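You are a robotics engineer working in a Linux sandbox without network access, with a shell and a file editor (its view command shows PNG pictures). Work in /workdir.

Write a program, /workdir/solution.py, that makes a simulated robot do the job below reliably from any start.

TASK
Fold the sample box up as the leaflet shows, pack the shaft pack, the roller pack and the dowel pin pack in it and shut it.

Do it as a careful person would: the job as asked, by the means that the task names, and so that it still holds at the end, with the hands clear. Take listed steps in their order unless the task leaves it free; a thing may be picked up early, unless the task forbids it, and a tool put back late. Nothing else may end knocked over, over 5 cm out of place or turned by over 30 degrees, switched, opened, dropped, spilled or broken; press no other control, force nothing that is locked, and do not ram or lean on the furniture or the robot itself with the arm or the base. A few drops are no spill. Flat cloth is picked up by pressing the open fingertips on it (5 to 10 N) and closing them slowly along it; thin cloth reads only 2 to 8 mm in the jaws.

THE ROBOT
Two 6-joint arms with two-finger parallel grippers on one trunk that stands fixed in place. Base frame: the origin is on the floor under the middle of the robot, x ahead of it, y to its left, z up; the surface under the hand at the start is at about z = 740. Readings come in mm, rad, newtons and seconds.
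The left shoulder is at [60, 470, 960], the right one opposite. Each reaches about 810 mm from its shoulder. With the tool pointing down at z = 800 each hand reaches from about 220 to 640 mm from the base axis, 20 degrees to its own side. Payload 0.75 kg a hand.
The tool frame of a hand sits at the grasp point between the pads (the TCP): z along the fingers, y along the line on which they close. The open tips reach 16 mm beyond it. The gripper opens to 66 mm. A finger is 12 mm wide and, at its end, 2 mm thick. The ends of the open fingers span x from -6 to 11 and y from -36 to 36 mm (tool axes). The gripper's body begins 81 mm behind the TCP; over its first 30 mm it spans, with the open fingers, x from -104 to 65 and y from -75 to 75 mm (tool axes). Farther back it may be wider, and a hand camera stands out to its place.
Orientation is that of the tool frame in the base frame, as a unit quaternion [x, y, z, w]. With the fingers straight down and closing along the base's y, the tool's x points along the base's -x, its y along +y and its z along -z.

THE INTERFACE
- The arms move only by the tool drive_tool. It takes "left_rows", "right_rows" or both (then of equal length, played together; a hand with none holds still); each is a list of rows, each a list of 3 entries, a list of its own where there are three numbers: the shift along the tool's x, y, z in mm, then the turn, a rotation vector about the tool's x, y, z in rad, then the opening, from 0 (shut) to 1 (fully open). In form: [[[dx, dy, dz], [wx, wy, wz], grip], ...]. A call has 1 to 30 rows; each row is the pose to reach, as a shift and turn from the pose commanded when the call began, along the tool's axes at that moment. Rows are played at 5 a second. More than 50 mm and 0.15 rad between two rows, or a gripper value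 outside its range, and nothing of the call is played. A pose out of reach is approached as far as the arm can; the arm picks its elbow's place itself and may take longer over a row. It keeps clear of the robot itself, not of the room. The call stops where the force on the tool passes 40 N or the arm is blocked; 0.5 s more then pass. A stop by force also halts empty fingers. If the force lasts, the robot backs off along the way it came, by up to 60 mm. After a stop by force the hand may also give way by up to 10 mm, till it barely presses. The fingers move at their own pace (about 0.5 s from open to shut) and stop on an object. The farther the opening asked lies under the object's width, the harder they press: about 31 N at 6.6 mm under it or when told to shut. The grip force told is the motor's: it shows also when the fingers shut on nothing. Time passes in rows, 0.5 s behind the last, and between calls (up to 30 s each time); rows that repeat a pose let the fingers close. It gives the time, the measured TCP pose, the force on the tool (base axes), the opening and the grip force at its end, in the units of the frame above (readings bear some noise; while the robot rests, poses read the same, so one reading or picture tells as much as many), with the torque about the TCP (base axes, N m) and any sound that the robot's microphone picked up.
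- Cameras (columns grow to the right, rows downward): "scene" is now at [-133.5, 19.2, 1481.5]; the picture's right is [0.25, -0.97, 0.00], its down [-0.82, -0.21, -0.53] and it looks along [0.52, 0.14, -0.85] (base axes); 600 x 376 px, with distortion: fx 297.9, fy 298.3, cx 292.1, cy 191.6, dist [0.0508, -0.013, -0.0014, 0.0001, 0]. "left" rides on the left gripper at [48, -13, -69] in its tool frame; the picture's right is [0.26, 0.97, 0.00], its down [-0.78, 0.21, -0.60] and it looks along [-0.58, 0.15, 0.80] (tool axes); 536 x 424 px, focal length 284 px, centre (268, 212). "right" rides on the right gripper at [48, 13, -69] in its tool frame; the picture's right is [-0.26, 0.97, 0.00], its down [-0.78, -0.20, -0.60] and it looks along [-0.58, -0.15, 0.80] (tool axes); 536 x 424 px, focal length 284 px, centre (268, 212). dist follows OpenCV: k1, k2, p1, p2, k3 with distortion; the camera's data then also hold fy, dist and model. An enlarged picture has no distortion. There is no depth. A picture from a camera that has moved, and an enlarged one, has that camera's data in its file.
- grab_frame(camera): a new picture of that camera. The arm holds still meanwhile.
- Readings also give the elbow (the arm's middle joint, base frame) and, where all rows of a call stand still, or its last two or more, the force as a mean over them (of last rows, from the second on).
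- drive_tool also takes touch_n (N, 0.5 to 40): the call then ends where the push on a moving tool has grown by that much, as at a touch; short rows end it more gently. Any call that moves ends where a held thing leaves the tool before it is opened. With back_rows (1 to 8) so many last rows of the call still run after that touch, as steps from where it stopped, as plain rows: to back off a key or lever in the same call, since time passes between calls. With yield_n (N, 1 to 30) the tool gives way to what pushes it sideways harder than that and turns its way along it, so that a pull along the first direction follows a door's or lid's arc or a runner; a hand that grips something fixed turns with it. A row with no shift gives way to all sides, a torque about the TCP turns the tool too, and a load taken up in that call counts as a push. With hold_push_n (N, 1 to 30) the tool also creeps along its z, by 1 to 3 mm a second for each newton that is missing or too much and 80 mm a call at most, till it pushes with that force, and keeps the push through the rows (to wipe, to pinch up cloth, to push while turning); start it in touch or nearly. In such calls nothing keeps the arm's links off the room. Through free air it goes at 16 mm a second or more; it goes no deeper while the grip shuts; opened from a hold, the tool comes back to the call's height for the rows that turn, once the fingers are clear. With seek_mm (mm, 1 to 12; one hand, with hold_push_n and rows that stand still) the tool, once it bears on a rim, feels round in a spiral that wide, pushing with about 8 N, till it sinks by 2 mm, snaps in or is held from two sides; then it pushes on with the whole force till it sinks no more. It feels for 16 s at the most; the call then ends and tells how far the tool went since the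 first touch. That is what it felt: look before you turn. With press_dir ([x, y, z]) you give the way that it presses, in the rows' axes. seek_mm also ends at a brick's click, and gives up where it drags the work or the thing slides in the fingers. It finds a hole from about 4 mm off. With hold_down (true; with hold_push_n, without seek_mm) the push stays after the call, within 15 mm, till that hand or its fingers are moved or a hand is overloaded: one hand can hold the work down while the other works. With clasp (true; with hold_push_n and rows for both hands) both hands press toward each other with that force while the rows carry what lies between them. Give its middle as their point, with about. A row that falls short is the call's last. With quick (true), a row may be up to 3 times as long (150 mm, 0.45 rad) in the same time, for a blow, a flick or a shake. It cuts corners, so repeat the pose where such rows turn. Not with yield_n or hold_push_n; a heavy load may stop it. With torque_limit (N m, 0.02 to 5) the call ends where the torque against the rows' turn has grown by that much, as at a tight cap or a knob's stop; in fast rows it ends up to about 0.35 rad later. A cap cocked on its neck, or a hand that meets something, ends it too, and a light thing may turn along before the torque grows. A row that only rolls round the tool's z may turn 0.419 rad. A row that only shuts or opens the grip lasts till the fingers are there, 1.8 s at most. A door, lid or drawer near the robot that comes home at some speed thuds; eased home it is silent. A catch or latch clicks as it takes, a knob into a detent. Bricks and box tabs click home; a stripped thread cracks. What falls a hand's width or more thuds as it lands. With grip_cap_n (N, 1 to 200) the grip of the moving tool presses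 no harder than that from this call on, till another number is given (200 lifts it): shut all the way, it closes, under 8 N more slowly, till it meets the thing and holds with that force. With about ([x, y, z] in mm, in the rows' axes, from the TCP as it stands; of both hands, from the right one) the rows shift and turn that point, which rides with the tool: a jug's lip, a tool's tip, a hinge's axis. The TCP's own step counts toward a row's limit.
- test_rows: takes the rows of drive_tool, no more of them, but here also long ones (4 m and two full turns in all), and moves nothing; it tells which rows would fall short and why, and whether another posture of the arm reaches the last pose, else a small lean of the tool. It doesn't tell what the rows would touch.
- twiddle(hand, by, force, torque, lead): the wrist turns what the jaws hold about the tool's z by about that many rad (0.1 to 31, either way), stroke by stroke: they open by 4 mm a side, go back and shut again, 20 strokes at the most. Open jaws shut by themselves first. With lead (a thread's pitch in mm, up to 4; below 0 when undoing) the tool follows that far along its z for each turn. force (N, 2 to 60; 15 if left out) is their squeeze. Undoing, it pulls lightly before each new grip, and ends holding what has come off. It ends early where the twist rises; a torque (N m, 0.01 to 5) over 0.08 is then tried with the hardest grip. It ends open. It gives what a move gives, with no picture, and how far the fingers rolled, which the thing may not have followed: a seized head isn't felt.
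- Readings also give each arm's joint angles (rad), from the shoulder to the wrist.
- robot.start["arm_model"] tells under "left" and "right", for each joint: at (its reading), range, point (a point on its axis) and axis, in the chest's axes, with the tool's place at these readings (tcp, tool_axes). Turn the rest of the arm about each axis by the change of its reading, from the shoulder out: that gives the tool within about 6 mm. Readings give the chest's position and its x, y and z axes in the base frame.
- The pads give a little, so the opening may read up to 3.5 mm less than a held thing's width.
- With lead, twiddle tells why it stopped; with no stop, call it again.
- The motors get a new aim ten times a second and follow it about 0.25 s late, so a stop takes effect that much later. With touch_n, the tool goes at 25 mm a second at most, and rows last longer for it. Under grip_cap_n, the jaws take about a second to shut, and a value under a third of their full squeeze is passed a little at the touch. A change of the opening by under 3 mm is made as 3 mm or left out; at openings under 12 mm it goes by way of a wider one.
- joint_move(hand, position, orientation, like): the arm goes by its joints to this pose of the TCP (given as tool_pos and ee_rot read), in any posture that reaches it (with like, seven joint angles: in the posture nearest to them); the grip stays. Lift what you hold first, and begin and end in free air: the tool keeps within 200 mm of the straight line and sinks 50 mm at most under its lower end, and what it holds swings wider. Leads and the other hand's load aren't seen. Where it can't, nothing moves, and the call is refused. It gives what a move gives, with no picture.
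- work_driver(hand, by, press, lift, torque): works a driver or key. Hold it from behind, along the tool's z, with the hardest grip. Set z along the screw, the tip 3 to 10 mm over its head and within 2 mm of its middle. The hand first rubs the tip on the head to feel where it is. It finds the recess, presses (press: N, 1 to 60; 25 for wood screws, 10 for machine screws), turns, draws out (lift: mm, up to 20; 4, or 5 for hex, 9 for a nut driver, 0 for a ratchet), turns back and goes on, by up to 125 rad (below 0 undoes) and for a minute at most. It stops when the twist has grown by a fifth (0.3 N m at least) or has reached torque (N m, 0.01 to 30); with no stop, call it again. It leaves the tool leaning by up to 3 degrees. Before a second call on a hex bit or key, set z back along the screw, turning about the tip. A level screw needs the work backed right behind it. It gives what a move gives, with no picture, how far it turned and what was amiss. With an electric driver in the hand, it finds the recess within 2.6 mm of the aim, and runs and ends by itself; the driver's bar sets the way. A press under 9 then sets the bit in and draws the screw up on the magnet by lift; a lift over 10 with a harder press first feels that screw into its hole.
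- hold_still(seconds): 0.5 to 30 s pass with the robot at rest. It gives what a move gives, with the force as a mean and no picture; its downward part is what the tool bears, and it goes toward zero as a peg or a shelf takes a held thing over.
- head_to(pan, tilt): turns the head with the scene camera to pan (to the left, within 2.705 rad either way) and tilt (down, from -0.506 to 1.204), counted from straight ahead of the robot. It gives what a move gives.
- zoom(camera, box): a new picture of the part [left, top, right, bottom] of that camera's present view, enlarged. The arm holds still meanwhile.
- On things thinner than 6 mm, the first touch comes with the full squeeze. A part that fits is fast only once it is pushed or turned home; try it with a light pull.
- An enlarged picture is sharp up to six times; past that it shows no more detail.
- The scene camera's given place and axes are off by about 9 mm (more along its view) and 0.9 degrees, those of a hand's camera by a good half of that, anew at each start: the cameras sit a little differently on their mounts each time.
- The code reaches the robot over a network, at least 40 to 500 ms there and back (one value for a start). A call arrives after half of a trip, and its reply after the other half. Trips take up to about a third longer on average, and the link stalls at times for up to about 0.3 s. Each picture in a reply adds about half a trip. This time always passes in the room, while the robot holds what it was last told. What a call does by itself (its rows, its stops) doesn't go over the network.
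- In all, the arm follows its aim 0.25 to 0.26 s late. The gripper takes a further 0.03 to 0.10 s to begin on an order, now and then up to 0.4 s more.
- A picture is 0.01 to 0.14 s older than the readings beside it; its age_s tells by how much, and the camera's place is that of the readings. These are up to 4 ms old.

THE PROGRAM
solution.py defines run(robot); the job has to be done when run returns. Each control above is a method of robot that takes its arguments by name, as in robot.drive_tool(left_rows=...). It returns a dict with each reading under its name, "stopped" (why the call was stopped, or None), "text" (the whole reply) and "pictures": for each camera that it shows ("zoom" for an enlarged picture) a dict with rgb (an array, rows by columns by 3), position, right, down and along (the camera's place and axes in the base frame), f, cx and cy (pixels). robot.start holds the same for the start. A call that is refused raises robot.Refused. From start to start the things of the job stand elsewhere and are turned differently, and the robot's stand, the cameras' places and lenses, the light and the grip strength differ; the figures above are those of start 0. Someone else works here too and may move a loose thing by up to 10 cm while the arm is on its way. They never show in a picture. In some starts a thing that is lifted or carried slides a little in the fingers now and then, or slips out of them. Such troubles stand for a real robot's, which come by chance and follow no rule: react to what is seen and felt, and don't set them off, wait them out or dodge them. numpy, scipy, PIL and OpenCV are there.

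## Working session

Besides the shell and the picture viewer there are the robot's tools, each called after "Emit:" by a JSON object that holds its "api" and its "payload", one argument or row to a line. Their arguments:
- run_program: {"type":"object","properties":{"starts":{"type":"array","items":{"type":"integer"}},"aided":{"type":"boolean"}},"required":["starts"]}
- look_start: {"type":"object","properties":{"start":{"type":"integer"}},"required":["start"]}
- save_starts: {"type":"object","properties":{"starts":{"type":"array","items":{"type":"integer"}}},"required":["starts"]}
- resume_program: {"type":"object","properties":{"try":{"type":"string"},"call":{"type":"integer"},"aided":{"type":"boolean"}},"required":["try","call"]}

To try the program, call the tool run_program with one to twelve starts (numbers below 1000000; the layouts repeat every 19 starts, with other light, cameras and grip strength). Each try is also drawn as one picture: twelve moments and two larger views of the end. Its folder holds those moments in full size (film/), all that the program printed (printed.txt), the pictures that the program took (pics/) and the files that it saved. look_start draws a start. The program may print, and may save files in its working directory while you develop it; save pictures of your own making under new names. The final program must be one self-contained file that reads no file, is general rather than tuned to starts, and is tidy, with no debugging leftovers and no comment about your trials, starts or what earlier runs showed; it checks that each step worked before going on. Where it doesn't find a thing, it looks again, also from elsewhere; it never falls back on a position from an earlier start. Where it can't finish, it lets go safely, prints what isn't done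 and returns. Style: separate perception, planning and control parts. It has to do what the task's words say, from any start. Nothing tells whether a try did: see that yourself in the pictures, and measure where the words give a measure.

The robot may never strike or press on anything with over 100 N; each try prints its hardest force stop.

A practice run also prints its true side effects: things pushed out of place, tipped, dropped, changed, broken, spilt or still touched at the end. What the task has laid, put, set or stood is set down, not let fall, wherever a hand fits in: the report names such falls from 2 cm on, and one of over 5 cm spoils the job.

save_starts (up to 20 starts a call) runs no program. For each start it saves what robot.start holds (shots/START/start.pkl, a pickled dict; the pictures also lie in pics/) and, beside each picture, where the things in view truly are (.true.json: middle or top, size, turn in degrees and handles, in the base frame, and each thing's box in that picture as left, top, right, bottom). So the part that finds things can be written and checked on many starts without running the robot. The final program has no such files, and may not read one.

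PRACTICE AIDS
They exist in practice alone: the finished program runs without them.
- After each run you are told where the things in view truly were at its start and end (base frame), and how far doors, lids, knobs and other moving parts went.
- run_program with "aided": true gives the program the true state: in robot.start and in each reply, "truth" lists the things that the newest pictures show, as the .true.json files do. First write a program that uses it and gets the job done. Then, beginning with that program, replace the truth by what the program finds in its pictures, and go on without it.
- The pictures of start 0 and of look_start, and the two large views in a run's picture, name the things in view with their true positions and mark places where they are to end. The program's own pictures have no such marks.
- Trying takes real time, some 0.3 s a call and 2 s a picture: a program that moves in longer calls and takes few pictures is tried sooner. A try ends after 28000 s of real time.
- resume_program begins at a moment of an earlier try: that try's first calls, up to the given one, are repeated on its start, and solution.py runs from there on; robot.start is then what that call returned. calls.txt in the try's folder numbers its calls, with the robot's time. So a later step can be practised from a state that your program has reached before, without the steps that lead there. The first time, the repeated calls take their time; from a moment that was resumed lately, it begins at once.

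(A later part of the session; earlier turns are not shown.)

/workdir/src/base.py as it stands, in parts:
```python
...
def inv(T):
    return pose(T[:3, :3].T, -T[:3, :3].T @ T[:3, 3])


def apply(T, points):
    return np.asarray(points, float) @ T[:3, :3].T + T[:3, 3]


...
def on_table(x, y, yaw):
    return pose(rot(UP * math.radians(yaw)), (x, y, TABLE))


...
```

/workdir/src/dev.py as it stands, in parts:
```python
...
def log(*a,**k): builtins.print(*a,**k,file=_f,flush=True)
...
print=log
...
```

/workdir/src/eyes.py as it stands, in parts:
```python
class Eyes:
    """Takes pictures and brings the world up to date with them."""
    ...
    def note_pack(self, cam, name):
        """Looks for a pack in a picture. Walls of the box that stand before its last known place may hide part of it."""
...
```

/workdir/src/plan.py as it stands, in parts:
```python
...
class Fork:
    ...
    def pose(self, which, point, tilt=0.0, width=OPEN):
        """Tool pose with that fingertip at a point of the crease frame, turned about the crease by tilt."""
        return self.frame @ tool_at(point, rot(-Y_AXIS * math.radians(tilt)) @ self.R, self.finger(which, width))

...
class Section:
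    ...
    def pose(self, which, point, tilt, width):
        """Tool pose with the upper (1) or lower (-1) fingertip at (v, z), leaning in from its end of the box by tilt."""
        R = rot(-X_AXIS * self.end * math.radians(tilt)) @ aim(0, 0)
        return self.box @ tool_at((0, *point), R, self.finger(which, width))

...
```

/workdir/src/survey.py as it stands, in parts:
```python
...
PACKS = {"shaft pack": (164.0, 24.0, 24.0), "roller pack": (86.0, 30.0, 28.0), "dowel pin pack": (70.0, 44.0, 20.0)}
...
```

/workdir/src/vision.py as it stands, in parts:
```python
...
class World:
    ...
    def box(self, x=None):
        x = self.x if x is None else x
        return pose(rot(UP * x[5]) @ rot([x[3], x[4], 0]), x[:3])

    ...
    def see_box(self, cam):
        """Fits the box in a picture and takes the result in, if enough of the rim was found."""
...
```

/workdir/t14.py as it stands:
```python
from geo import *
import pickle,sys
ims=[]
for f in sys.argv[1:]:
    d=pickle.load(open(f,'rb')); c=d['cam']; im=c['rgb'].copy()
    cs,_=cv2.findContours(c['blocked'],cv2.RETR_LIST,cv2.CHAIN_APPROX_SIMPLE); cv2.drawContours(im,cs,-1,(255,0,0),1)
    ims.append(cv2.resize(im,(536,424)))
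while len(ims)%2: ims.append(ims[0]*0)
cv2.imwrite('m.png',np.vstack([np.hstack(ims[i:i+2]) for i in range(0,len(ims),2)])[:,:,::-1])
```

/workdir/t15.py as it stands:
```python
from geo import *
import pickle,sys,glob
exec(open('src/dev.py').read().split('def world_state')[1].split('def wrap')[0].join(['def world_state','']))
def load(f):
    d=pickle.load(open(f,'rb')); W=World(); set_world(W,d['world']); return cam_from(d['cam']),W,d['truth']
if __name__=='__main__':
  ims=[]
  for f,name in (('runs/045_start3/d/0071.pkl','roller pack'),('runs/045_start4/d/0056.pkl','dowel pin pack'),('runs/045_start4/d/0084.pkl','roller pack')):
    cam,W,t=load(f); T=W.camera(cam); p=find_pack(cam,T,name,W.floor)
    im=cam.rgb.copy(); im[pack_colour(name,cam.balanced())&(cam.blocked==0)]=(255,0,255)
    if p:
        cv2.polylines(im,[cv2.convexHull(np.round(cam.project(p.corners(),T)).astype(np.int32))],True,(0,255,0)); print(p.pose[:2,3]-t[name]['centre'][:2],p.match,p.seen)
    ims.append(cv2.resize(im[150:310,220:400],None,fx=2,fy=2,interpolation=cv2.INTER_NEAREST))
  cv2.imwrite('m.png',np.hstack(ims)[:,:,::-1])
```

```bash
cd /workdir && cat src/room.py
```

```text
def surface(corners, count):
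    """Points all over a six-sided body, its corners in the order that cuboid gives."""
    t = np.linspace(0, 1, count)
    grid = np.array([(a, b, c) for a in t for b in t for c in t if {a, b, c} & {0, 1}])
    weights = np.prod(np.where(cuboid(0, 1, 0, 1, 0, 1) > 0, grid[:, None], 1 - grid[:, None]), axis=2)
    return weights @ corners


def finger_points(opening):
    corners = np.vstack([finger_corners(side, opening)[:12] for side in (1, -1)]).reshape(2, 3, 4, 3)
    return np.vstack([(1 - t) * corners[:, k] + t * corners[:, k + 1] for k in (0, 1) for t in np.linspace(0, 1, 8)]).reshape(-1, 3)


BODY_POINTS = np.vstack([surface(body, 3) for body in HAND_BODY])
BODY_SKIN = np.vstack([surface(body, 8) for body in HAND_BODY])
OPEN_FINGERS = finger_points(OPEN)


def grasps(pack):
    """Ways to take a pack across its width, as tool poses in its own frame, the plainest first."""
    ways = itertools.product(range(-48, 49, 8), (0, 10, -10, 20, -20), (0, 12, -12, 24, -24))
    for lean, cross, skew in sorted(ways, key=lambda way: np.abs(way) @ (1, 2.5, 1.5)):
        yield tool_at(UP * (0.38 * pack.size[2] + abs(cross) / 4), rot(X_AXIS * math.radians(cross)) @ aim(skew, lean))


def footprint(pack, spare=0):
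    """A pack's outline with room for the fingers, as OpenCV's turned rectangle."""
    return tuple(pack.pose[:2, 3]), (pack.size[0] + 6 + spare, pack.size[1] + 22 + spare), yaw_of(pack.pose)


class Room:
    """Chooses poses that the arms can take and that keep clear of the trunk, the table, the leaflet and the packs."""

    def __init__(self, world):
        self.world, self.stages = world, stage_poses()

    def off_leaflet(self, points):
        """Distance of the nearest point from the leaflet, which leans back from its foot."""
        if self.world.leaflet is None:
            return np.inf
        a, b = self.world.leaflet
        along = unit(b - a)
        spots = points[:, :2] - (a + b) / 2
        ahead = spots @ (along[::-1] * [1, -1]) + 0.6 * (points[:, 2] - TABLE)
        return float(np.maximum(ahead, np.abs(spots @ along) - np.linalg.norm(b - a) / 2 - 15).min())

    def slack(self, hand, T, loaded=False):
        """About how many mm a pose lies inside all limits; negative beyond one."""
        reach = (572 if loaded else 590) - stretch_of(hand, T)
        q = joints_for(hand, T)
        if q is None:
            return min(reach, -30.0)
        q = q - self.world.joint_error(hand, q)
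        joints = 200 * min((q - LIMITS[:, 0]).min(), (LIMITS[:, 1] - q).min()) - (14 if loaded else 6)
        body, as_read = apply(T, BODY_POINTS), apply(forward(hand, q)[0], BODY_POINTS)
        trunk = min(body[:, 0].min() - 150, np.maximum(as_read[:, 0] - (192 if loaded else 182), as_read[:, 2] - 880).min())
        wrist = 200 * min(2.6 - abs(q[5]), q[4] - 0.25)
        leaflet = self.off_leaflet(np.vstack([body, apply(T, [(0, y, TIP) for y in (-38, 38)])])) - 8
        return min(reach, joints, wrist, trunk, leaflet)

    def first(self, hand, poses, enough=5.0):
        """The first of these poses that the hand can take with ease, else the best of them."""
        return max(poses, key=lambda T: min(self.slack(hand, T), enough))

    def view(self, hand, target, R, height):
        """A pose from which the hand's camera sees the target; the tool leans and rises as far as it has to."""
        axis = np.cross(unit((target - SHOULDER[hand]) * (1, 1, 0)), UP)
        leans = [rot(axis * math.radians(a)) for a in (0, 10, -10, 20, -20, 30, -30, 40)]
        return self.first(hand, [view_pose(hand, target, lean @ R, height + more) for lean in leans for more in (0, 40)])

    def survey_view(self, hand, swing, tilt, roll, stretch):
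        """A view of the blank with the wrist about this far out. The swing counts from the arm's own direction."""
        poses = []
        for u, v in itertools.product((-40, 40), (-110, -30, 50, 130)):
            target = self.world.at(u, v)
            R = aim(bearing(target - SHOULDER[hand]) - SIDE[hand] * swing, tilt, -SIDE[hand] * roll)
            poses.append(self.view(hand, target, R, 205))
        return self.first(hand, sorted(poses, key=lambda T: abs(stretch_of(hand, T) - stretch)), 50)

    def pack_view(self, pack, lengthwise):
        """A view of a pack between the right hand's fingers, along its length or straight out from the shoulder."""
        middle = pack.pose[:3, 3]
        radial = bearing(middle - SHOULDER["right"])
        return self.view("right", middle, aim(radial + lengthwise * ((yaw_of(pack.pose) - radial + 90) % 180 - 90), -14), 220)

    def lookouts(self, hand):
        """Poses from which the hand's camera sees its own half of the table."""
        targets = [np.array([x, -SIDE[hand] * y, TABLE]) for y in (300, 80) for x in (250, 480)]
        return [self.view(hand, target, aim(bearing(target - SHOULDER[hand]), -14), 270) for target in targets]

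    def way_round(self, hand, start, end):
        """Poses from one to the other at an even height, on which the wrist turns the way that its joints allow."""
        first, last = joints_for(hand, start), joints_for(hand, end)
        if first is None or last is None:
            raise Stopped(f"the {hand} hand can't reach that far")
        return [pose(forward(hand, first + (last - first) * t)[0][:3, :3], blend(start, end, t)[:3, 3]) for t in np.linspace(0, 1, 7)[1:]]

    def lane(self):
        """The packs wait to the right of this y."""
        return max(-260.0, self.world.table_end + 58)

    def ease(self, box, stages):
        """The least slack in these stages of the work with the box at this pose."""
        card = np.vstack([apply(box @ frame, PANELS[name].corners) for name, frame in fold(self.world.angles()).items()])
        poses = [(hand, box @ T, loaded) for stage in stages for hand, T, loaded in self.stages[stage]]
        fingers = np.vstack([apply(T, OPEN_FINGERS) for _, T, _ in poses])
        packs = [1.5 * pack.distance(fingers).min() - 6 for pack in self.world.packs.values() if pack.pose[1, 3] < self.lane() + 8]
        return min(card[:, 1].min() - self.lane() - 10, self.off_leaflet(card) - 8, *packs, *(self.slack(*p) for p in poses))

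    def stand(self, stages):
        """Where the box should lie for the first of these stages and as many of the next as can be had there; also gives those."""
        best, served = None, stages[:1]
        for count in range(1, len(stages) + 1):
            def cost(p):
                box = on_table(*p)
                mm, angle = gap(box, self.world.box())
                return 0.01 * (mm + 150 * angle) - min(self.ease(box, stages[:count]), 16)

            start = np.array([380.0, 0.0, 0.0]) if best is None else best
            simplex = np.vstack([start, start + np.diag([25.0, 40.0, 6.0])])
            found = minimize(cost, start, method="Nelder-Mead", options=dict(initial_simplex=simplex, xatol=1.0, fatol=0.2)).x
            if best is not None and self.ease(on_table(*found), stages[:count]) < 8:
                break
            best, served = found, stages[:count]
        return on_table(*best), served

    def drag_grips(self, start, goal):
        """Where the hands press on the blank (box frame) to drag it; the right one is left out where it can't follow."""
        def best(hand, grips):
            top = (-np.inf, None)
            for G in grips:
                merit = min(self.slack(hand, start @ G), self.slack(hand, goal @ G), 5)
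                if merit > top[0]:
                    points = apply(G, np.vstack([OPEN_FINGERS, BODY_SKIN]))
                    top = max(top, (min(merit, card_distance(points[points[:, 2] > 20], self.world.angles()) - 10), G), key=lambda t: t[0])
            return top

        flat = self.world.angle("front") < 5 and self.world.angle("inner") < 20
        front, rear, tilts = (-140, 190, (22, 32, 42)) if flat else (30, 262, (10, 20))
        slack, right = best("right", [pressing((u, front, CARD), aim(azimuth, tilt)) for tilt in tilts for azimuth in (90, 65, 40) for u in (0, 35, -35)])
        _, left = best("left", [pressing((u, rear if slack >= 0 else 60, CARD), aim(-90, tilt)) for tilt in (0, 15, 30) for u in (0, 25, -25, 50, -50)])
        return dict(left=left, right=right) if slack >= 0 else dict(left=left)

    def clearance(self, T, opening, name):
        """How far the hand stays from the table, the card and the packs other than the named one."""
        W, points = self.world, apply(T, np.vstack([finger_points(opening), BODY_SKIN]))
        packs = [pack.distance(points).min() - 3 for other, pack in W.packs.items() if other != name]
        return min([points[:, 2].min() - TABLE, card_distance(apply(inv(W.box()), points), W.angles())] + packs)

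    def draw_in(self, name, take):
        """The least slide toward the shoulder after which a pack can be lifted; None where something is in the way."""
        W, pack = self.world, self.world.packs[name]
        if can_lift("right", take):
            return np.zeros(3)
        inward = bearing(SHOULDER["right"] - take[:3, 3])
        held = np.vstack([surface(pack.corners(), 8), apply(take, finger_points(pack.size[1]))])
        for slide in (mm * heading(inward + off) for mm in range(15, 166, 15) for off in (0, 25, -25, 50, -50)):
            if can_lift("right", shift(slide) @ take) and take[1, 3] + slide[1] > W.table_end + 22:
                swept = np.vstack([held + t * slide for t in (0.25, 0.5, 0.75, 1)])
                gaps = [other.distance(swept).min() for other in W.packs.values() if other is not pack]
                if min(card_distance(apply(inv(W.box()), swept), W.angles()), *gaps) > 3:
                    return slide
        return None

    def transfer(self, name, goal, lifted):
        """How to move a pack: the tool poses for taking it, for lifting it and for setting it down, and the opening to come down with; or None."""
        def handiest(poses):
            return self.first("right", sorted(poses, key=lambda T: T[:3, 0] @ (T[:3, 3] - SHOULDER["right"])), 12)

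        pack, best = self.world.packs[name], (-np.inf, None)
        for G in grasps(pack):
            take = handiest(pack.pose @ G @ turn(UP, flip) for flip in (0, 180))
            put = handiest(goal @ turn(UP, flip) @ inv(pack.pose) @ take for flip in (0, 180))
            slack = min(self.slack("right", take) - 6, self.slack("right", put))
            if slack < max(best[0], -5):
                continue
            slack = min(slack, self.clearance(put, pack.size[1] + 8, name))
            slide = self.draw_in(name, take) if lifted else np.zeros(3)
            if slide is None:
                slack, slide = min(slack, -4), np.zeros(3)
            for opening in np.minimum(pack.size[1] + np.array([42, 24, 14]), OPEN):
                way = (take, shift(slide) @ take, put, opening)
                best = max(best, (min(slack, self.clearance(take, opening, name) - 2), way), key=lambda b: b[0])
                if best[0] >= 0:
                    return way
        return best[1] if best[0] > -5 else None

    def shove(self, name):
        """For a pack that can't be taken where it lies: a hand, and the ends of a stroke that pushes it toward the right arm's best place."""
        pack = self.world.packs[name]
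        middle = pack.pose[:3, 3]
        way = unit((np.array([400.0, -230.0, 0.0]) - middle) * (1, 1, 0))
        for hand, tilt in itertools.product(HANDS[::-1], (0, 15, -15, 30, -30, 42, -42, 52, 60)):
            R = aim(bearing(middle - SHOULDER[hand]) if tilt >= 0 else 0, tilt)
            starts = (pressing(middle - mm * way + 7 * UP, R) for mm in range(15, 300, 4))
            start = next(T for T in starts if pack.distance(apply(T, finger_points(0))).min() > 7)
            end = shift(70 * way) @ start
            if min(self.slack(hand, start), self.slack(hand, end), self.clearance(start, 0, name)) >= 0:
                return hand, start, end
        raise Stopped(f"the {name} can't be reached")

    def waits_well(self, pack):
        """Whether a pack lies in the lane, where upright fingers can take it."""
        upright = [pack.pose @ tool_at(10 * UP, aim(azimuth, 0)) for azimuth in (0, 180)]
        return pack.corners()[:, 1].max() < self.lane() + 8 and max(self.slack("right", T, True) for T in upright) >= 0

    def spots(self, pack):
        """Places in the lane for a pack, the nearest first."""
        spots = []
        for yaw, (depth, breadth) in ((0, pack.size[:2]), (90, pack.size[1::-1])):
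            for y in np.arange(self.lane() - breadth / 2 - 2, self.world.table_end + max(24, 0.4 * breadth), -25)[:4]:
                spots += [Pack(on_table(x, y, yaw), pack.size) for x in np.arange(max(240 + depth / 2, 280), 548, 12)]
        return sorted(filter(self.waits_well, spots), key=lambda spot: gap(spot.pose, pack.pose)[0])

    def next_to_park(self):
        """The pack to move into the lane next and its place there, such that the others will find room too; None when all wait well."""
        packs = self.world.packs
        near_first = sorted(packs, key=lambda name: np.linalg.norm(packs[name].pose[:3, 3] - SHOULDER["right"]))
        astray = [name for name in near_first if not self.waits_well(packs[name])]
        if not astray:
            return None
        spots = {name: self.spots(pack) for name, pack in packs.items()}

        def arrange(lying, names):
            if not names:
                return []
            for spot in spots[names[0]]:
                if not any(cv2.rotatedRectangleIntersection(footprint(spot, 16), footprint(p))[0] for n, p in lying.items() if n != names[0]):
                    rest = arrange({**lying, names[0]: spot}, names[1:])
                    if rest is not None:
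                        return [(names[0], spot.pose)] + rest
            return None

        for names in (astray, *itertools.permutations(near_first)):
            moves = arrange(packs, names)
            if moves:
                return moves[0]
        raise Stopped("there is no room to put the packs aside")
```

```bash
cd /workdir && ./lg 60 37 'checkpoint fold_lid' 200 | grep -v "None TRUE\|pack scene" | cut -c1-150 | head -70; ./lg 60 28 'checkpoint fold_lid' 200 | cut -c1-150 | head -34 | tail -22
```

```text
== checkpoint fold_lid call 470 t=915.0
 #472 t=916 pack right s=0.78 n=74 z=3 [392.2 -72.9 -1.8] err=[4.2 7.1 0.2] F/75 back=27 flap=61 wingR=95 wingL=95~5/93
 #474 shaft pack right [ 523. -250.3 740. 179.6] m=0.98 seen=1.00 h=24.0 err=[8. 6.7 0.6] z=752.0
 #480 shaft pack right [ 521.8 -250.4 740. 179.7] m=0.99 seen=0.57 h=24.0 err=[6.8 6.6 0.7] z=752.0
> take_pack [ 523. -250.3 765.1 -0.4 0. ] [ 523. -250.3 765.1 -0.4 0. ] 24.0 76 #480 t=927
 -> True
> lower_pack [393.7 -27. 768.1 -1.8 0. ] 76 #488 t=944
 -> True
 #497 shaft pack right [398.8 -27.5 743. 177.9] m=0.91 seen=1.00 h=24.0 err=[8.8 5.5 0.9] z=755.0
 #500 t=962 pack right s=0.80 n=76 z=2 [392.4 -73.3 -1.8] err=[4.4 6.7 0.2] F/75 back=26 flap=61 wingR=95 wingL=96~4/93
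 #502 shaft pack right [397.9 -27.3 743. 177.7] m=0.92 seen=1.00 h=24.0 err=[7.9 5.7 0.7] z=755.0
 #507 shaft pack right [393.9 -26.7 743. 177.9] m=0.97 seen=0.56 h=24.0 err=[3.9 6.3 0.9] z=755.0
> take_pack [397.9 -27.3 768.1 -2.3 0. ] [397.9 -27.3 768.1 -2.3 0. ] 24.0 5 #507 t=972
 -> True
> lower_pack [393.9 -27.3 768.1 -1.8 0. ] 5 #513 t=985
 -> True
 #517 shaft pack right [395.4 -28.3 743. 178.2] m=0.91 seen=0.99 h=24.0 err=[8.4 4.7 0.2] z=755.0
 #520 t=995 pack right s=0.79 n=78 z=4 [392.3 -73.5 -1.8] err=[5.3 7.5 0.2] F/75 back=26 flap=61 wingR=95 wingL=96~4/93
 #522 roller pack right [ 381.8 -253. 740. 179.6] m=0.96 seen=1.00 h=28.0 err=[8.8 6. 0.6] z=754.0
 #525 roller pack right [ 381.4 -252.8 740. 179.8] m=0.97 seen=1.00 h=28.0 err=[8.4 6.2 0.8] z=754.0
> take_pack [ 381.8 -253. 766.6 -0.4 0. ] [ 381.8 -253. 766.6 -0.4 0. ] 30.0 76 #525 t=1002
 -> True
> lower_pack [356.9 -86.3 769.6 88.2 0. ] 76 #531 t=1017
 -> True
 #540 roller pack right [357.2 -84.8 743. 88. ] m=0.94 seen=1.00 h=28.0 err=[5.2 9.2 0. ] z=757.0
 #543 t=1035 pack right s=0.76 n=75 z=2 [392.3 -73.8 -1.9] err=[5.3 7.2 0.1] F/75 back=26 flap=61 wingR=95 wingL=97~4/93
 #545 dowel pin pack right [ 282.1 -260.6 740. 169.9] m=0.96 seen=1.00 h=20.0 err=[8.1 5.4 0.9] z=750.0
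 #548 dowel pin pack right [ 282.4 -261. 740. 169.5] m=0.98 seen=1.00 h=20.0 err=[8.4 5. 0.5] z=750.0
> take_pack [ 282.1 -260.6 763.6 -10.1 0. ] [ 282.1 -260.6 763.6 -10.1 0. ] 44.0 76 #548 t=1042
 -> True
> lower_pack [421.9 -88.8 766.6 88.1 0. ] 76 #554 t=1058
 -> True
 #563 dowel pin pack right [422.6 -84.9 743. 87.6] m=0.92 seen=1.00 h=20.0 err=[ 5.6 11.1 0.6] z=753.0
> press_down [ 0. -77.5 73. 90. 0. ] #563 t=1071
Trying again, since the shaft pack isn't in sight.
> withdraw #590 t=1118
 #597 t=1126 find_box scene s=0.87 n=229 z=2 [392.6 -74.5 -1.7] err=[5.6 6.5 0.3] F back=26 flap=61/64 wingR=95 wingL=99~4
 #600 t=1133 pack right s=0.77 n=74 z=2 [392.4 -74.6 -1.7] err=[5.4 6.4 0.3] F back=26 flap=61 wingR=95 wingL=99~4/93
 #602 shaft pack right [396.1 -27.9 743. 178. ] m=0.92 seen=1.00 h=24.0 err=[9.1 5.1 0. ] z=755.0
 #608 shaft pack right [391.3 -27. 743. 178.4] m=0.98 seen=0.56 h=24.0 err=[4.3 6. 0.4] z=755.0
> take_pack [396.1 -27.9 768.1 22. 0. ] [396.1 -27.9 768.1 22. 0. ] 24.0 5 #608 t=1144
 -> True
> lower_pack [393.8 -28.6 768.1 22.3 0. ] 5 #615 t=1158
 -> True
 #622 shaft pack right [395.2 -30.7 743. 18.5] m=0.89 seen=0.85 h=24.0 err=[ 7.2 5.3 -0.5] z=755.0
 #625 t=1172 pack right s=0.65 n=61 z=16 [392.5 -73.9 -1.6] err=[ 2.5 4.1 -0.6] F back=26 flap=61 wingR=95 wingL=99~4/93
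 #627 shaft pack right [395.7 -29.5 743. 19. ] m=0.94 seen=1.00 h=24.0 err=[ 7.7 6.5 -0. ] z=755.0
 #632 shaft pack right [392.5 -29.7 743. 19.7] m=0.98 seen=0.52 h=24.0 err=[4.5 6.3 0.7] z=755.0
> take_pack [388. -30.7 771. 52.1 29.5] [388. -30.7 771. 52.1 29.5] 24.0 76 #632 t=1195
 -> True
> lower_pack [388. -30.7 771. 52.1 29.5] 76 #644 t=1216
 -> False
 #650 shaft pack right [381.2 -17.9 743. 31.2] m=0.96 seen=1.00 h=24.0 err=[6.2 6.1 1.2] z=756.0
 #653 t=1231 pack right NOFIT [392.5 -73.9 -1.6] err=[ -5.5 -2.9 -12.6] F back=26/10 flap=61 wingR=95 wingL=99~4/93
 RESHAPED {'back': (26, 0), 'lid': (0, 0)}
 #655 t=1231 find_box scene s=0.87 n=229 z=4 [402.1 -63.9 11.7] err=[4.1 7.1 0.7] F back=9 flap=61 wingR=95 wingL=100~4/93
 #656 t=1231 pack right s=0.91 n=103 z=3 [402.6 -64. 11.7] err=[4.6 7. 0.7] F back=9 flap=61 wingR=95 wingL=100~4/93
 stand [403.8 -64.2 7. ] ['lid'] 43
> carry [ 403.8 -64.2 740. -173. 0. ] #656 t=1231
 #664 t=1251 bring scene s=0.88 n=227 z=2 [401.7 -64.8 10.9] err=[ 4.7 7.2 -0.1] F/76 back=9 flap=61/64 wingR=95 wingL=101~4
 #665 t=1251 bring right s=0.86 n=123 z=3 [401.8 -65.3 10.9] err=[ 4.8 6.7 -0.1] F/76 back=9 flap=61/64 wingR=95 wingL=101~4
> carry [ 403.8 -64.2 740. -173. 0. ] #665 t=1251
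 #673 t=1269 bring scene s=0.88 n=231 z=2 [401.7 -65.4 10.7] err=[4.7 6.6 0.7] F/74 back=9 flap=61/64 wingR=95 wingL=102~4
 #674 t=1269 bring right s=0.83 n=118 z=2 [401.8 -65.7 10.7] err=[4.8 6.3 0.7] F/74 back=9 flap=61/64 wingR=95 wingL=102~4
> carry [ 403.8 -64.2 740. -173. 0. ] #674 t=1269
 #682 t=1288 bring scene s=0.88 n=231 z=2 [401.6 -65.5 10.6] err=[5.6 6.5 0.6] F/72 back=9 flap=61/64 wingR=95 wingL=103~4
 #683 t=1288 bring right s=0.83 n=119 z=2 [401.7 -65.8 10.6] err=[5.7 6.2 0.6] F/72 back=9 flap=61/64 wingR=95 wingL=103~4
> carry [ 403.8 -64.2 740. -173. 0. ] #683 t=1288
 #692 t=1306 bring scene s=0.88 n=230 z=2 [401.5 -65.8 10.4] err=[5.5 7.2 0.4] F/68 back=9 flap=61/64 wingR=94 wingL=103~4
 #693 t=1306 bring right s=0.87 n=121 z=2 [401.6 -66.1 10.4] err=[5.6 6.9 0.4] F/68 back=9 flap=61/64 wingR=94 wingL=103~4
 -> True
 #529 shaft pack right [374.7 -9.6 743. 2.6] m=0.93 seen=0.97 h=24.0 err=[ 6.7 -4.6 -0.4] z=755.0
 #532 t=923 pack right s=0.88 n=91 z=5 [369.2 -54.3 1.5] err=[ 3.2 -2.3 -0.5] F/77 back=24 flap=59 wingR=95 wingL=93
 #534 shaft pack right [373.8 -9. 743. 2.4] m=0.92 seen=1.00 h=24.0 err=[ 5.8 -4. -0.6] z=755.0
 #540 shaft pack right [369.1 -8.3 743. 2.4] m=0.97 seen=0.56 h=24.0 err=[ 1.1 -3.3 -0.6] z=755.0
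> take_pack [373.8 -9. 768.1 2.4 0. ] [373.8 -9. 768.1 2.4 0. ] 24.0 5 #540 t=932
 -> True
> lower_pack [368. -8.3 768.1 1.5 0. ] 5 #546 t=944
 -> True
 #550 shaft pack right [369.4 -10. 743. 2.1] m=0.93 seen=0.99 h=24.0 err=[ 7.4 -5. 0.1] z=755.0
 #553 t=953 pack right s=0.87 n=91 z=4 [369.1 -54.3 1.4] err=[ 3.1 -2.3 -0.6] F/77 back=24 flap=60 wingR=95 wingL=93
 #555 roller pack right [ 392.9 -277.3 740. -0.2] m=0.96 seen=1.00 h=28.0 err=[ 4.9 -2.3 -0.2] z=754.0
 #560 roller pack right [ 393.5 -277.2 740. 0.1] m=0.96 seen=1.00 h=28.0 err=[ 5.5 -2.2 0.1] z=754.0
> take_pack [ 392.9 -277.3 766.6 -0.2 0. ] [ 392.9 -277.3 766.6 -0.2 0. ] 30.0 76 #560 t=960
 EXTRA 563 ['stopped in row 7 (right hand): the held thing left the tool; the commanded pose is now the measured one']
Trying again, since stopped in row 7 (right hand): the held thing left the tool; the commanded pose is now the measured one.
> withdraw #563 t=969
 #572 t=980 find_box scene s=0.86 n=224 z=3 [369.4 -54. 1.5] err=[ 3.4 -2. -0.5] F back=24 flap=59/63 wingR=95 wingL=93
 #573 shaft pack scene [360.6 -8.1 743. 2.1] m=0.97 seen=0.82 h=24.0 err=[-1.4 -3.1 0.1] z=755.0
 #573 roller pack scene [ 386.2 -279.6 740. 178.9] m=0.95 seen=1.00 h=28.0 err=[ 1.2 -2.6 -1.1] z=754.0
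 #573 dowel pin pack scene [ 291.4 -281.2 740. 180. ] m=0.97 seen=1.00 h=20.0 err=[ 1.4 -1.2 -0. ] z=750.0
 #575 t=986 pack right s=0.88 n=93 z=5 [368.9 -54.1 1.4] err=[ 2.9 -2.1 -0.6] F/77 back=24 flap=60 wingR=95 wingL=93
```

```bash
cd /workdir && cat > t23.py <<'E'
from t15 import *
import re
class E: pass
for d in sorted(glob.glob('runs/060*'))+sorted(glob.glob('runs/057*')):
    txt=open(d+'/log.txt').read()
    for m in list(re.finditer(r'#(\d+) t=\d+ (pack|move_pack|shut):\d+ (right|scene) s=',txt))[2:8]:
        cam,W,t=load(f'{d}/d/{int(m[1]):04d}.pkl'); W.see_box(cam)
        e=E(); e.world=W; b=t['sample box']; B=on_table(*b['centre'][:2],b['yaw']); out=[]
        for n in PACKS:
            if n in t and abs(apply(inv(B),t[n]['centre'])[:2]).max()<80:
                p=Eyes.note_pack(e,cam,n)
                tr=apply(inv(B),t[n]['centre'])[:2]
                out.append(f"{n[:3]} "+(f"{np.round(apply(inv(W.box()),p.pose[:3,3])[:2]-tr,1)} m={p.match:.2f} s={p.seen:.2f}" if p else 'None'))
        print(d[-7:],m[1],m[3],*out)
E
python3 t23.py; python3 t14.py runs/060_start35/d/0490.pkl runs/060_start35/d/0550.pkl
```

```text
Traceback (most recent call last):
  File "/workdir/t23.py", line 11, in <module>
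    p=Eyes.note_pack(e,cam,n)
      ^^^^
NameError: name 'Eyes' is not defined. Did you mean: 'bytes'?
```

View /workdir/m.png

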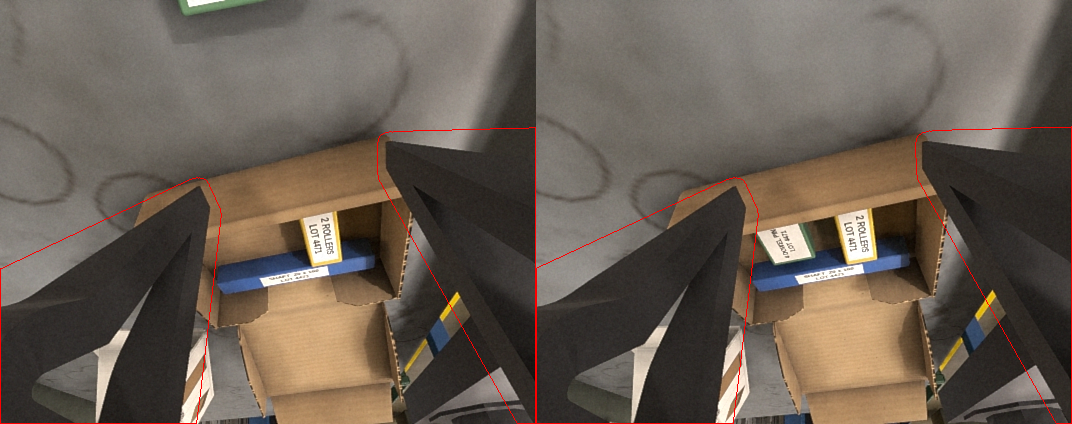

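```bash
cd /workdir && cat geo.py | head -20; sed -i 's/^class E: pass/class E: pass\nexec(open("src\/eyes.py").read())/' t23.py && python3 t23.py
```

```text
"""static clearance helper: from geo import *"""
import numpy as np
from scipy.spatial import cKDTree
exec(''.join(open(f'/workdir/src/{p}.py').read() for p in ['base','model','vision','survey','control','plan','room']))
np.set_printoptions(suppress=True,linewidth=200,precision=1)
def surf(c,n=7):
    t=np.linspace(0,1,n);a,b,d=np.meshgrid(t,t,t,indexing='ij');m=(a%1==0)|(b%1==0)|(d%1==0);a,b,d=a[m],b[m],d[m]
    c=c.reshape(2,2,2,3);return sum(c[i,j,k]*((a if i else 1-a)*(b if j else 1-b)*(d if k else 1-d))[:,None] for i in(0,1) for j in(0,1) for k in(0,1))
BODY=np.vstack([surf(b,9) for b in HAND_BODY])
def fingers(w): return np.vstack([surf(finger_corners(s,w)[4*k:4*k+8],8) for s in(1,-1) for k in range(3)])
def links(h,q):
    p=forward(h,q)[1];t=np.linspace(0,1,15)[:,None]
    return np.vstack([p[1]+(p[2]-p[1])*t,p[2]+(p[3]-p[2])*t])
def clear(TL,wL,TR,wR):
    P={}
    for h,T,w in(('left',TL,wL),('right',TR,wR)):
        q=joints_for(h,T)
        if q is None: return None
        P[h]=(np.vstack([apply(T,BODY),apply(T,fingers(w))]),links(h,q))
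    A,B=P['left'][0],P['right'][0]
start24 641 right sha [0.1 5.2] m=0.93 s=1.00
start24 662 right sha [0.5 4.6] m=0.92 s=1.00
start24 675 scene sha [12.  -2.8] m=0.88 s=0.84 rol [ 55.7 -18.3] m=0.94 s=0.38
start24 687 right sha None rol [ 1.4 -3. ] m=0.92 s=0.53
start24 698 scene sha [-4.5 -2.2] m=0.88 s=0.83 rol [ 0.6 -1.3] m=0.97 s=1.00 dow None
start24 744 right sha None rol None dow None
start27 504 right sha [0.9 4.8] m=0.91 s=1.00
start27 525 right sha [2.5 3.2] m=0.91 s=1.00
start27 537 scene sha [ 8.1 -1.1] m=0.95 s=0.81 rol [78.4 11.8] m=0.80 s=0.28
start27 549 right sha None rol [ 0.6 -2.1] m=0.95 s=0.57
start27 560 scene sha [-3.6 -1.4] m=0.96 s=0.84 rol [ 0.4 -0.3] m=0.97 s=1.00 dow None
start27 605 right sha None rol [ 5.5 -2.9] m=0.89 s=0.58 dow None
start28 532 right sha [-1.3  4.5] m=0.92 s=1.00
start28 553 right sha [1.6 4.3] m=0.91 s=1.00
start28 575 right sha [0.4 4. ] m=0.91 s=1.00
start28 597 right sha [1.7 3.1] m=0.91 s=1.00
start28 608 scene sha [-6.6 -1.1] m=0.97 s=0.75 rol None
start28 620 right sha None rol None
start31 449 right sha [-0.5  4.4] m=0.93 s=1.00
start31 471 right sha [0.3 2.3] m=0.93 s=1.00
start31 484 scene sha [13.5 -2.8] m=0.94 s=0.83 rol [80.   8.1] m=0.80 s=0.29
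start31 495 right sha None rol [ 0.2 -4.3] m=0.95 s=0.52
start31 509 scene sha [-4.7 -2.6] m=0.96 s=0.83 rol [-0.4 -1.8] m=0.97 s=1.00 dow None
start31 551 right sha None rol [ 1.8 -2.1] m=0.94 s=0.54 dow None
start35 466 right sha [1.2 4.7] m=0.93 s=1.00
start35 479 scene sha [10.8 -1. ] m=0.92 s=0.81 rol [ 53.8 -11.6] m=0.94 s=0.32
start35 490 right sha [52.   2.8] m=0.80 s=0.73 rol [-0.1 -2.1] m=0.95 s=0.52
start35 504 scene sha [-4.5 -0.9] m=0.93 s=0.84 rol [-0.1  0.1] m=0.97 s=1.00 dow None
start35 550 right sha [53.1  2.8] m=0.82 s=0.71 rol [ 3.5 -2.1] m=0.89 s=0.53 dow None
start35 603 right sha [56.1  2.8] m=0.78 s=0.72 rol [ 1.  -2.1] m=0.94 s=0.53 dow None
start36 445 right sha [1.2 4.5] m=0.93 s=1.00
start36 458 scene sha [13.   0.2] m=0.98 s=0.79 rol None
start36 470 right sha None rol None
start36 485 scene sha [-3.7 -0.2] m=0.98 s=0.85 rol [-0.1 -0.4] m=0.98 s=1.00 dow None
start36 530 right sha None rol None dow None
start36 576 right sha [ 2.7 23.8] m=0.91 s=1.00 rol [-1.6 -0.9] m=0.96 s=0.53 dow None
start37 500 right sha [0.8 4.2] m=0.92 s=1.00
start37 520 right sha [0.2 2.7] m=0.91 s=1.00
start37 531 scene sha [15.9 -1.1] m=0.99 s=0.80 rol None
start37 543 right sha None rol [ 0.1 -2.8] m=0.94 s=0.53
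start37 554 scene sha [-4.1 -0.9] m=0.99 s=0.84 rol [-0.5 -0.4] m=0.98 s=1.00 dow None
start37 600 right sha None rol [-0.1 -2. ] m=0.92 s=0.54 dow None
start22 498 right sha [0. 4.] m=0.92 s=1.00
start22 509 scene sha [12.9 -0.8] m=0.98 s=0.79 rol None
start22 521 right sha None rol [-1.  -3.1] m=0.94 s=0.53
start22 535 scene sha [-4.4 -1.3] m=0.97 s=0.85 rol [-1.1 -0.5] m=0.99 s=1.00 dow None
start22 551 right sha None rol None dow None
start22 557 scene sha None rol None dow None
start23 524 scene sha None
start23 536 right sha [-0.1  4.6] m=0.91 s=1.00
start23 557 right sha [0.5 3.1] m=0.90 s=1.00
start23 570 scene sha [ 8.9 -1.9] m=0.95 s=0.83 rol [53.9 -8.1] m=0.95 s=0.28
start23 581 right sha None rol [-0.4 -4. ] m=0.93 s=0.55
start23 595 scene sha [-4.9 -1.8] m=0.95 s=0.84 rol [-0.3 -0.8] m=0.98 s=1.00 dow None
```

```bash
cd /workdir && sed -n 1,60p src/model.py; sed -n 196,297p src/plan.py
```

```text
CARD = 3.0
HALF_U, HALF_V, WALL = 96.5, 81.5, 53.0


class Panel:
    """A flat piece of the blank: outline (u, v) with a flag for each cut edge, and its crease."""

    def __init__(self, parent, crease, axis, outline, cut, mirror=(1, 1)):
        m = np.array(mirror, float)
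        self.parent, self.outline, self.cut = parent, np.array(outline, float) * m, cut
        self.crease = np.append(np.array(crease, float) * m, CARD / 2)
        self.axis = np.append(np.array(axis, float) * m[::-1], 0.0)
        edges = np.roll(self.outline, -1, 0) - self.outline
        normals = np.column_stack([edges[:, 1], -edges[:, 0]]) / np.linalg.norm(edges, axis=1)[:, None]
        self.normals = normals * np.sign(normals[0] @ (self.outline[0] - self.outline.mean(0)))
        self.offsets = (self.normals * self.outline).sum(1)
        self.corners = np.array([(u, v, z) for z in (0, CARD) for u, v in self.outline])


def strip(u0, u1, v0, v1):
    return [(-u0, v0), (u0, v0), (u1, v1), (-u1, v1)]


def make_panels():
    """The box frame has u toward the right side and v toward the lid. Tray and back wall turn about their common crease."""
    panels = {
        "base": Panel(None, (0, 81.5), (-1, 0), strip(96.5, 96.5, -81.5, 81.5), "...."),
        "front": Panel("base", (0, -81.5), (-1, 0), strip(98, 98, -81.5, -134.5), ".c.c"),
        "top": Panel("front", (0, -134.5), (-1, 0), strip(93.5, 93.5, -134.5, -141.5), ".c.c"),
        "inner": Panel("top", (0, -141.5), (-1, 0), [(-93.4, -141.5), (93.4, -141.5), (91, -192), (71, -192), (35, -192),
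                                                    (-35, -192), (-71, -192), (-91, -192)], ".cc.c.cc"),
        "back": Panel(None, (0, 81.5), (1, 0), strip(96.5, 96.5, 81.5, 134.5), ".c.c"),
        "lid": Panel("back", (0, 134.5), (1, 0), strip(92.3, 92.3, 134.5, 287.5), "...."),
        "flap": Panel("lid", (0, 287.5), (1, 0), strip(87, 75.5, 287.5, 332.5), ".ccc"),
    }
    ear = [(99.7, 78.5), (147.6, 78.5), (147.6, 119), (138, 138.2), (99.7, 138.2)]
    wing = [(92.3, 141.7), (100.7, 143), (109, 148.2), (119.2, 158.6), (137, 190.5), (137, 263.6), (92.3, 280.8)]
    for tag, s in (("R", 1), ("L", -1)):
        panels["side" + tag] = Panel("base", (96.5, 0), (0, -1), [(96.5, -78.5), (149.5, -78.5), (149.5, 78.5), (96.5, 78.5)], ".c..", (s, 1))
        panels["earB" + tag] = Panel("side" + tag, (0, 78.5), (1, 0), ear, ".cccc", (s, 1))
        panels["earF" + tag] = Panel("side" + tag, (0, 78.5), (1, 0), ear, ".cccc", (s, -1))
        panels["wing" + tag] = Panel("lid", (92.3, 0), (0, -1), wing, "cccccc.", (s, 1))
        panels["tab" + tag] = Panel("inner", (0, -192), (-1, 0), [(35.6, -192), (70.6, -192), (69, -195), (37.2, -195)], "..c.", (s, 1))
    return panels


PANELS = make_panels()
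CREASES = [name for name in PANELS if not name.startswith("tab")]
EARS = [name for name in PANELS if name.startswith("ear")]
LOCKED = dict(front=89.6, top=79, inner=101, sideL=88.8, sideR=88.8, earFL=89.6, earFR=89.6)
# Shapes in which the front and the lid may come to rest.
FRONTS = [dict(front=f, top=t, inner=i) for f, t, i in ((0, 0, 8), (22, 2, 14), (45, 5, 15), (9, 9, 85), (20, 32, 85), (36, 32, 85), (52, 30, 82), (90, 79, 101))]
LIDS = [dict(back=b, lid=l) for b, l in ((0, 0), (23, 0), (45, 0), (45, 22), (50, 44), (70, 44), (88, 50), (88, 65), (88, 78), (88, 92))]
SLOTS = [((s * 34.8, v), (s * 71.5, v), (0, n)) for s in (1, -1) for v, n in ((-72.5, -1), (-77.0, 1))] + \
        [((s * u, -73.7), (s * u, -75.8), (s * n, 0)) for s in (1, -1) for u, n in ((34.8, 1), (71.5, -1))]


def fold(angles):

LID = 153.0
BEHIND, BEFORE = 1, -1


class Section:
    """The hand working in an upright plane along the box's v axis, one finger above the other."""

    def __init__(self, box, end):
        self.box, self.end = box, end

    def pose(self, which, point, tilt, width):
        """Tool pose with the upper (1) or lower (-1) fingertip at (v, z), leaning in from its end of the box by tilt."""
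        R = rot(-X_AXIS * self.end * math.radians(tilt)) @ aim(0, 0)
        return self.box @ tool_at((0, *point), R, self.finger(which, width))

    def finger(self, which, width):
        return np.array([0.0, -which * self.end * width / 2, TIP])

    def step(self, which, point, tilt, width, force=(0, 0)):
        return Step(self.pose(which, point, tilt, width), width, self.box[:3, :3] @ (0, *force), self.finger(which, width))


def on_lid(ajar, along, below):
    """(v, z) of a point of the lid, with the back wall upright and the lid this many degrees open."""
    c, s = math.cos(math.radians(ajar)), math.sin(math.radians(ajar))
    return np.array([HALF_V - along * c - below * s, WALL + CARD / 2 + along * s - below * c])


def swing_path(section):
    """The shut fingers lift the lid by its far end, then slide down it and spread till the lower one holds the back wall."""
    def behind(radius, angle):
        return under(radius, angle)[::2] + (HALF_V, CARD / 2)

    path = [section.step(1, (HALF_V + 235, 22), 52, 0), section.step(1, (HALF_V + 192, 22), 52, 0)]
    path += [section.step(1, behind(r, a), tilt, 0) for r, a, tilt in ((188, 18, 54), (186, 34, 58), (184, 50, 62), (178, 65, 66), (160, 78, 70), (130, 85, 72))]
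    return path + [section.step(-1, (HALF_V + 14, 48), 72, 55), section.step(-1, (HALF_V + 1.5, 42), 72, OPEN, (-3, 0))]


def lean_path(section, force):
    """The hand turns about the fingertip on the back wall, so that the upper one leans the lid over."""
    return [section.step(-1, (HALF_V + 1.5, 42), tilt, OPEN, (-force, 0)) for tilt in (64, 56, 49, 43)]


TUCK = ((34, -82, 122), (29, -81, 111), (28, -70, 103), (27, -60, 97), (27, -53, 94), (20, -55, 77), (14, -58, 63), (9, -61, 62))


def lid_touch(ajar):
    return on_lid(ajar, LID - 40, -CARD / 2)


def tuck_path(section):
    """The upper fingertip brings the lid down while the lower one keeps the flap bent well inside the front wall."""
    path = []
    for k, (ajar, *lower) in enumerate(TUCK):
        span = lid_touch(ajar) - lower
        path.append(section.step(-1, lower, math.degrees(math.atan2(span[1], span[0])), min(np.linalg.norm(span), OPEN), (float(k > 2), 0)))
    return path


# Tool poses in the box frame.
HOLDS = {"base front": ("right", pressing((0, -60, CARD), aim(90, 40))), "base back": ("left", pressing((0, 52, CARD), aim(-90, 38))),
         "tray": ("right", pressing((0, -25, CARD), aim(90, 13))), "back wall": ("right", pressing((0, 102, CARD), aim(90, 39)))}
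FRONT_GRIP = tool_at((0, -78, 28), aim(0, 0))
TOP_PRESS = pressing((0, -77.5, 57), aim(90, 0))
LID_PRESS = pressing((0, -50, 53), aim(90, 0))

# Where the packs go: u, v and turn in the box frame.
BERTHS = {"shaft pack": (0, 46, 0), "roller pack": (-35, -14, 90), "dowel pin pack": (30, -14, 90)}


def berth(box, name):
    u, v, yaw = BERTHS[name]
    return box @ pose(rot(UP * math.radians(yaw)), (u, v, CARD))


def stage_poses():
    """For each stage of the work, the poses that the hands must be able to take: (hand, pose in the box frame, under load)."""
    box = np.eye(4)

    def along(hand, path, every):
        return [(hand, step.pose, False) for step in path[:-1:every] + path[-1:]]

    def lifting(panel):
        fork = Fork(box, panel, *LIFTS[panel])
        return [(worker(panel), T, True) for T in (fork.pose(-1, lift_anchor(fork), -1), lift_path(fork, lift_anchor(fork))[-1].pose)]

    def bending(panel, hold):
        return lifting(panel) + along("left", push_over_path(Fork(box, panel, *PUSHES[panel]), 15, 160), 9) + [(*HOLDS[hold], True)]

    def ears(names, hold):
        return [p for ear in names for path in ear_paths(box, ear, 88) for p in along(worker(ear), path, 4)] + [(*HOLDS[hold], True)]

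    front, behind = Fork(box, "front", 0, 0), Section(box, BEHIND)
    rolling = curl_path(front) + knee_path(front, 27) + roll_path(Fork(box, "front", ROLL_AT, 0), 10)
    return {"sideR": bending("sideR", "base front"), "sideL": bending("sideL", "base front"),
            "back ears": ears(("earBL", "earBR"), "base front"), "front ears": ears(("earFL", "earFR"), "base back"),
            "front": lifting("inner") + along("right", rolling, 3) + [("left", seat_pose(box, -78), True), (*HOLDS["base back"], True)],
            "back": lifting("flap") + along("left", back_path(Fork(box, "back", 0, 0)), 3) + [(*HOLDS["tray"], True)],
            "wingR": bending("wingR", "back wall"), "wingL": bending("wingL", "back wall"), "flap": bending("flap", "back wall"),
            "packs": [("right", berth(box, name) @ tool_at(10 * UP, aim(0, 0)), True) for name in PACKS],
            "lid": along("left", swing_path(behind) + lean_path(behind, 0), 3) + along("right", tuck_path(Section(box, BEFORE)), 3)}
```

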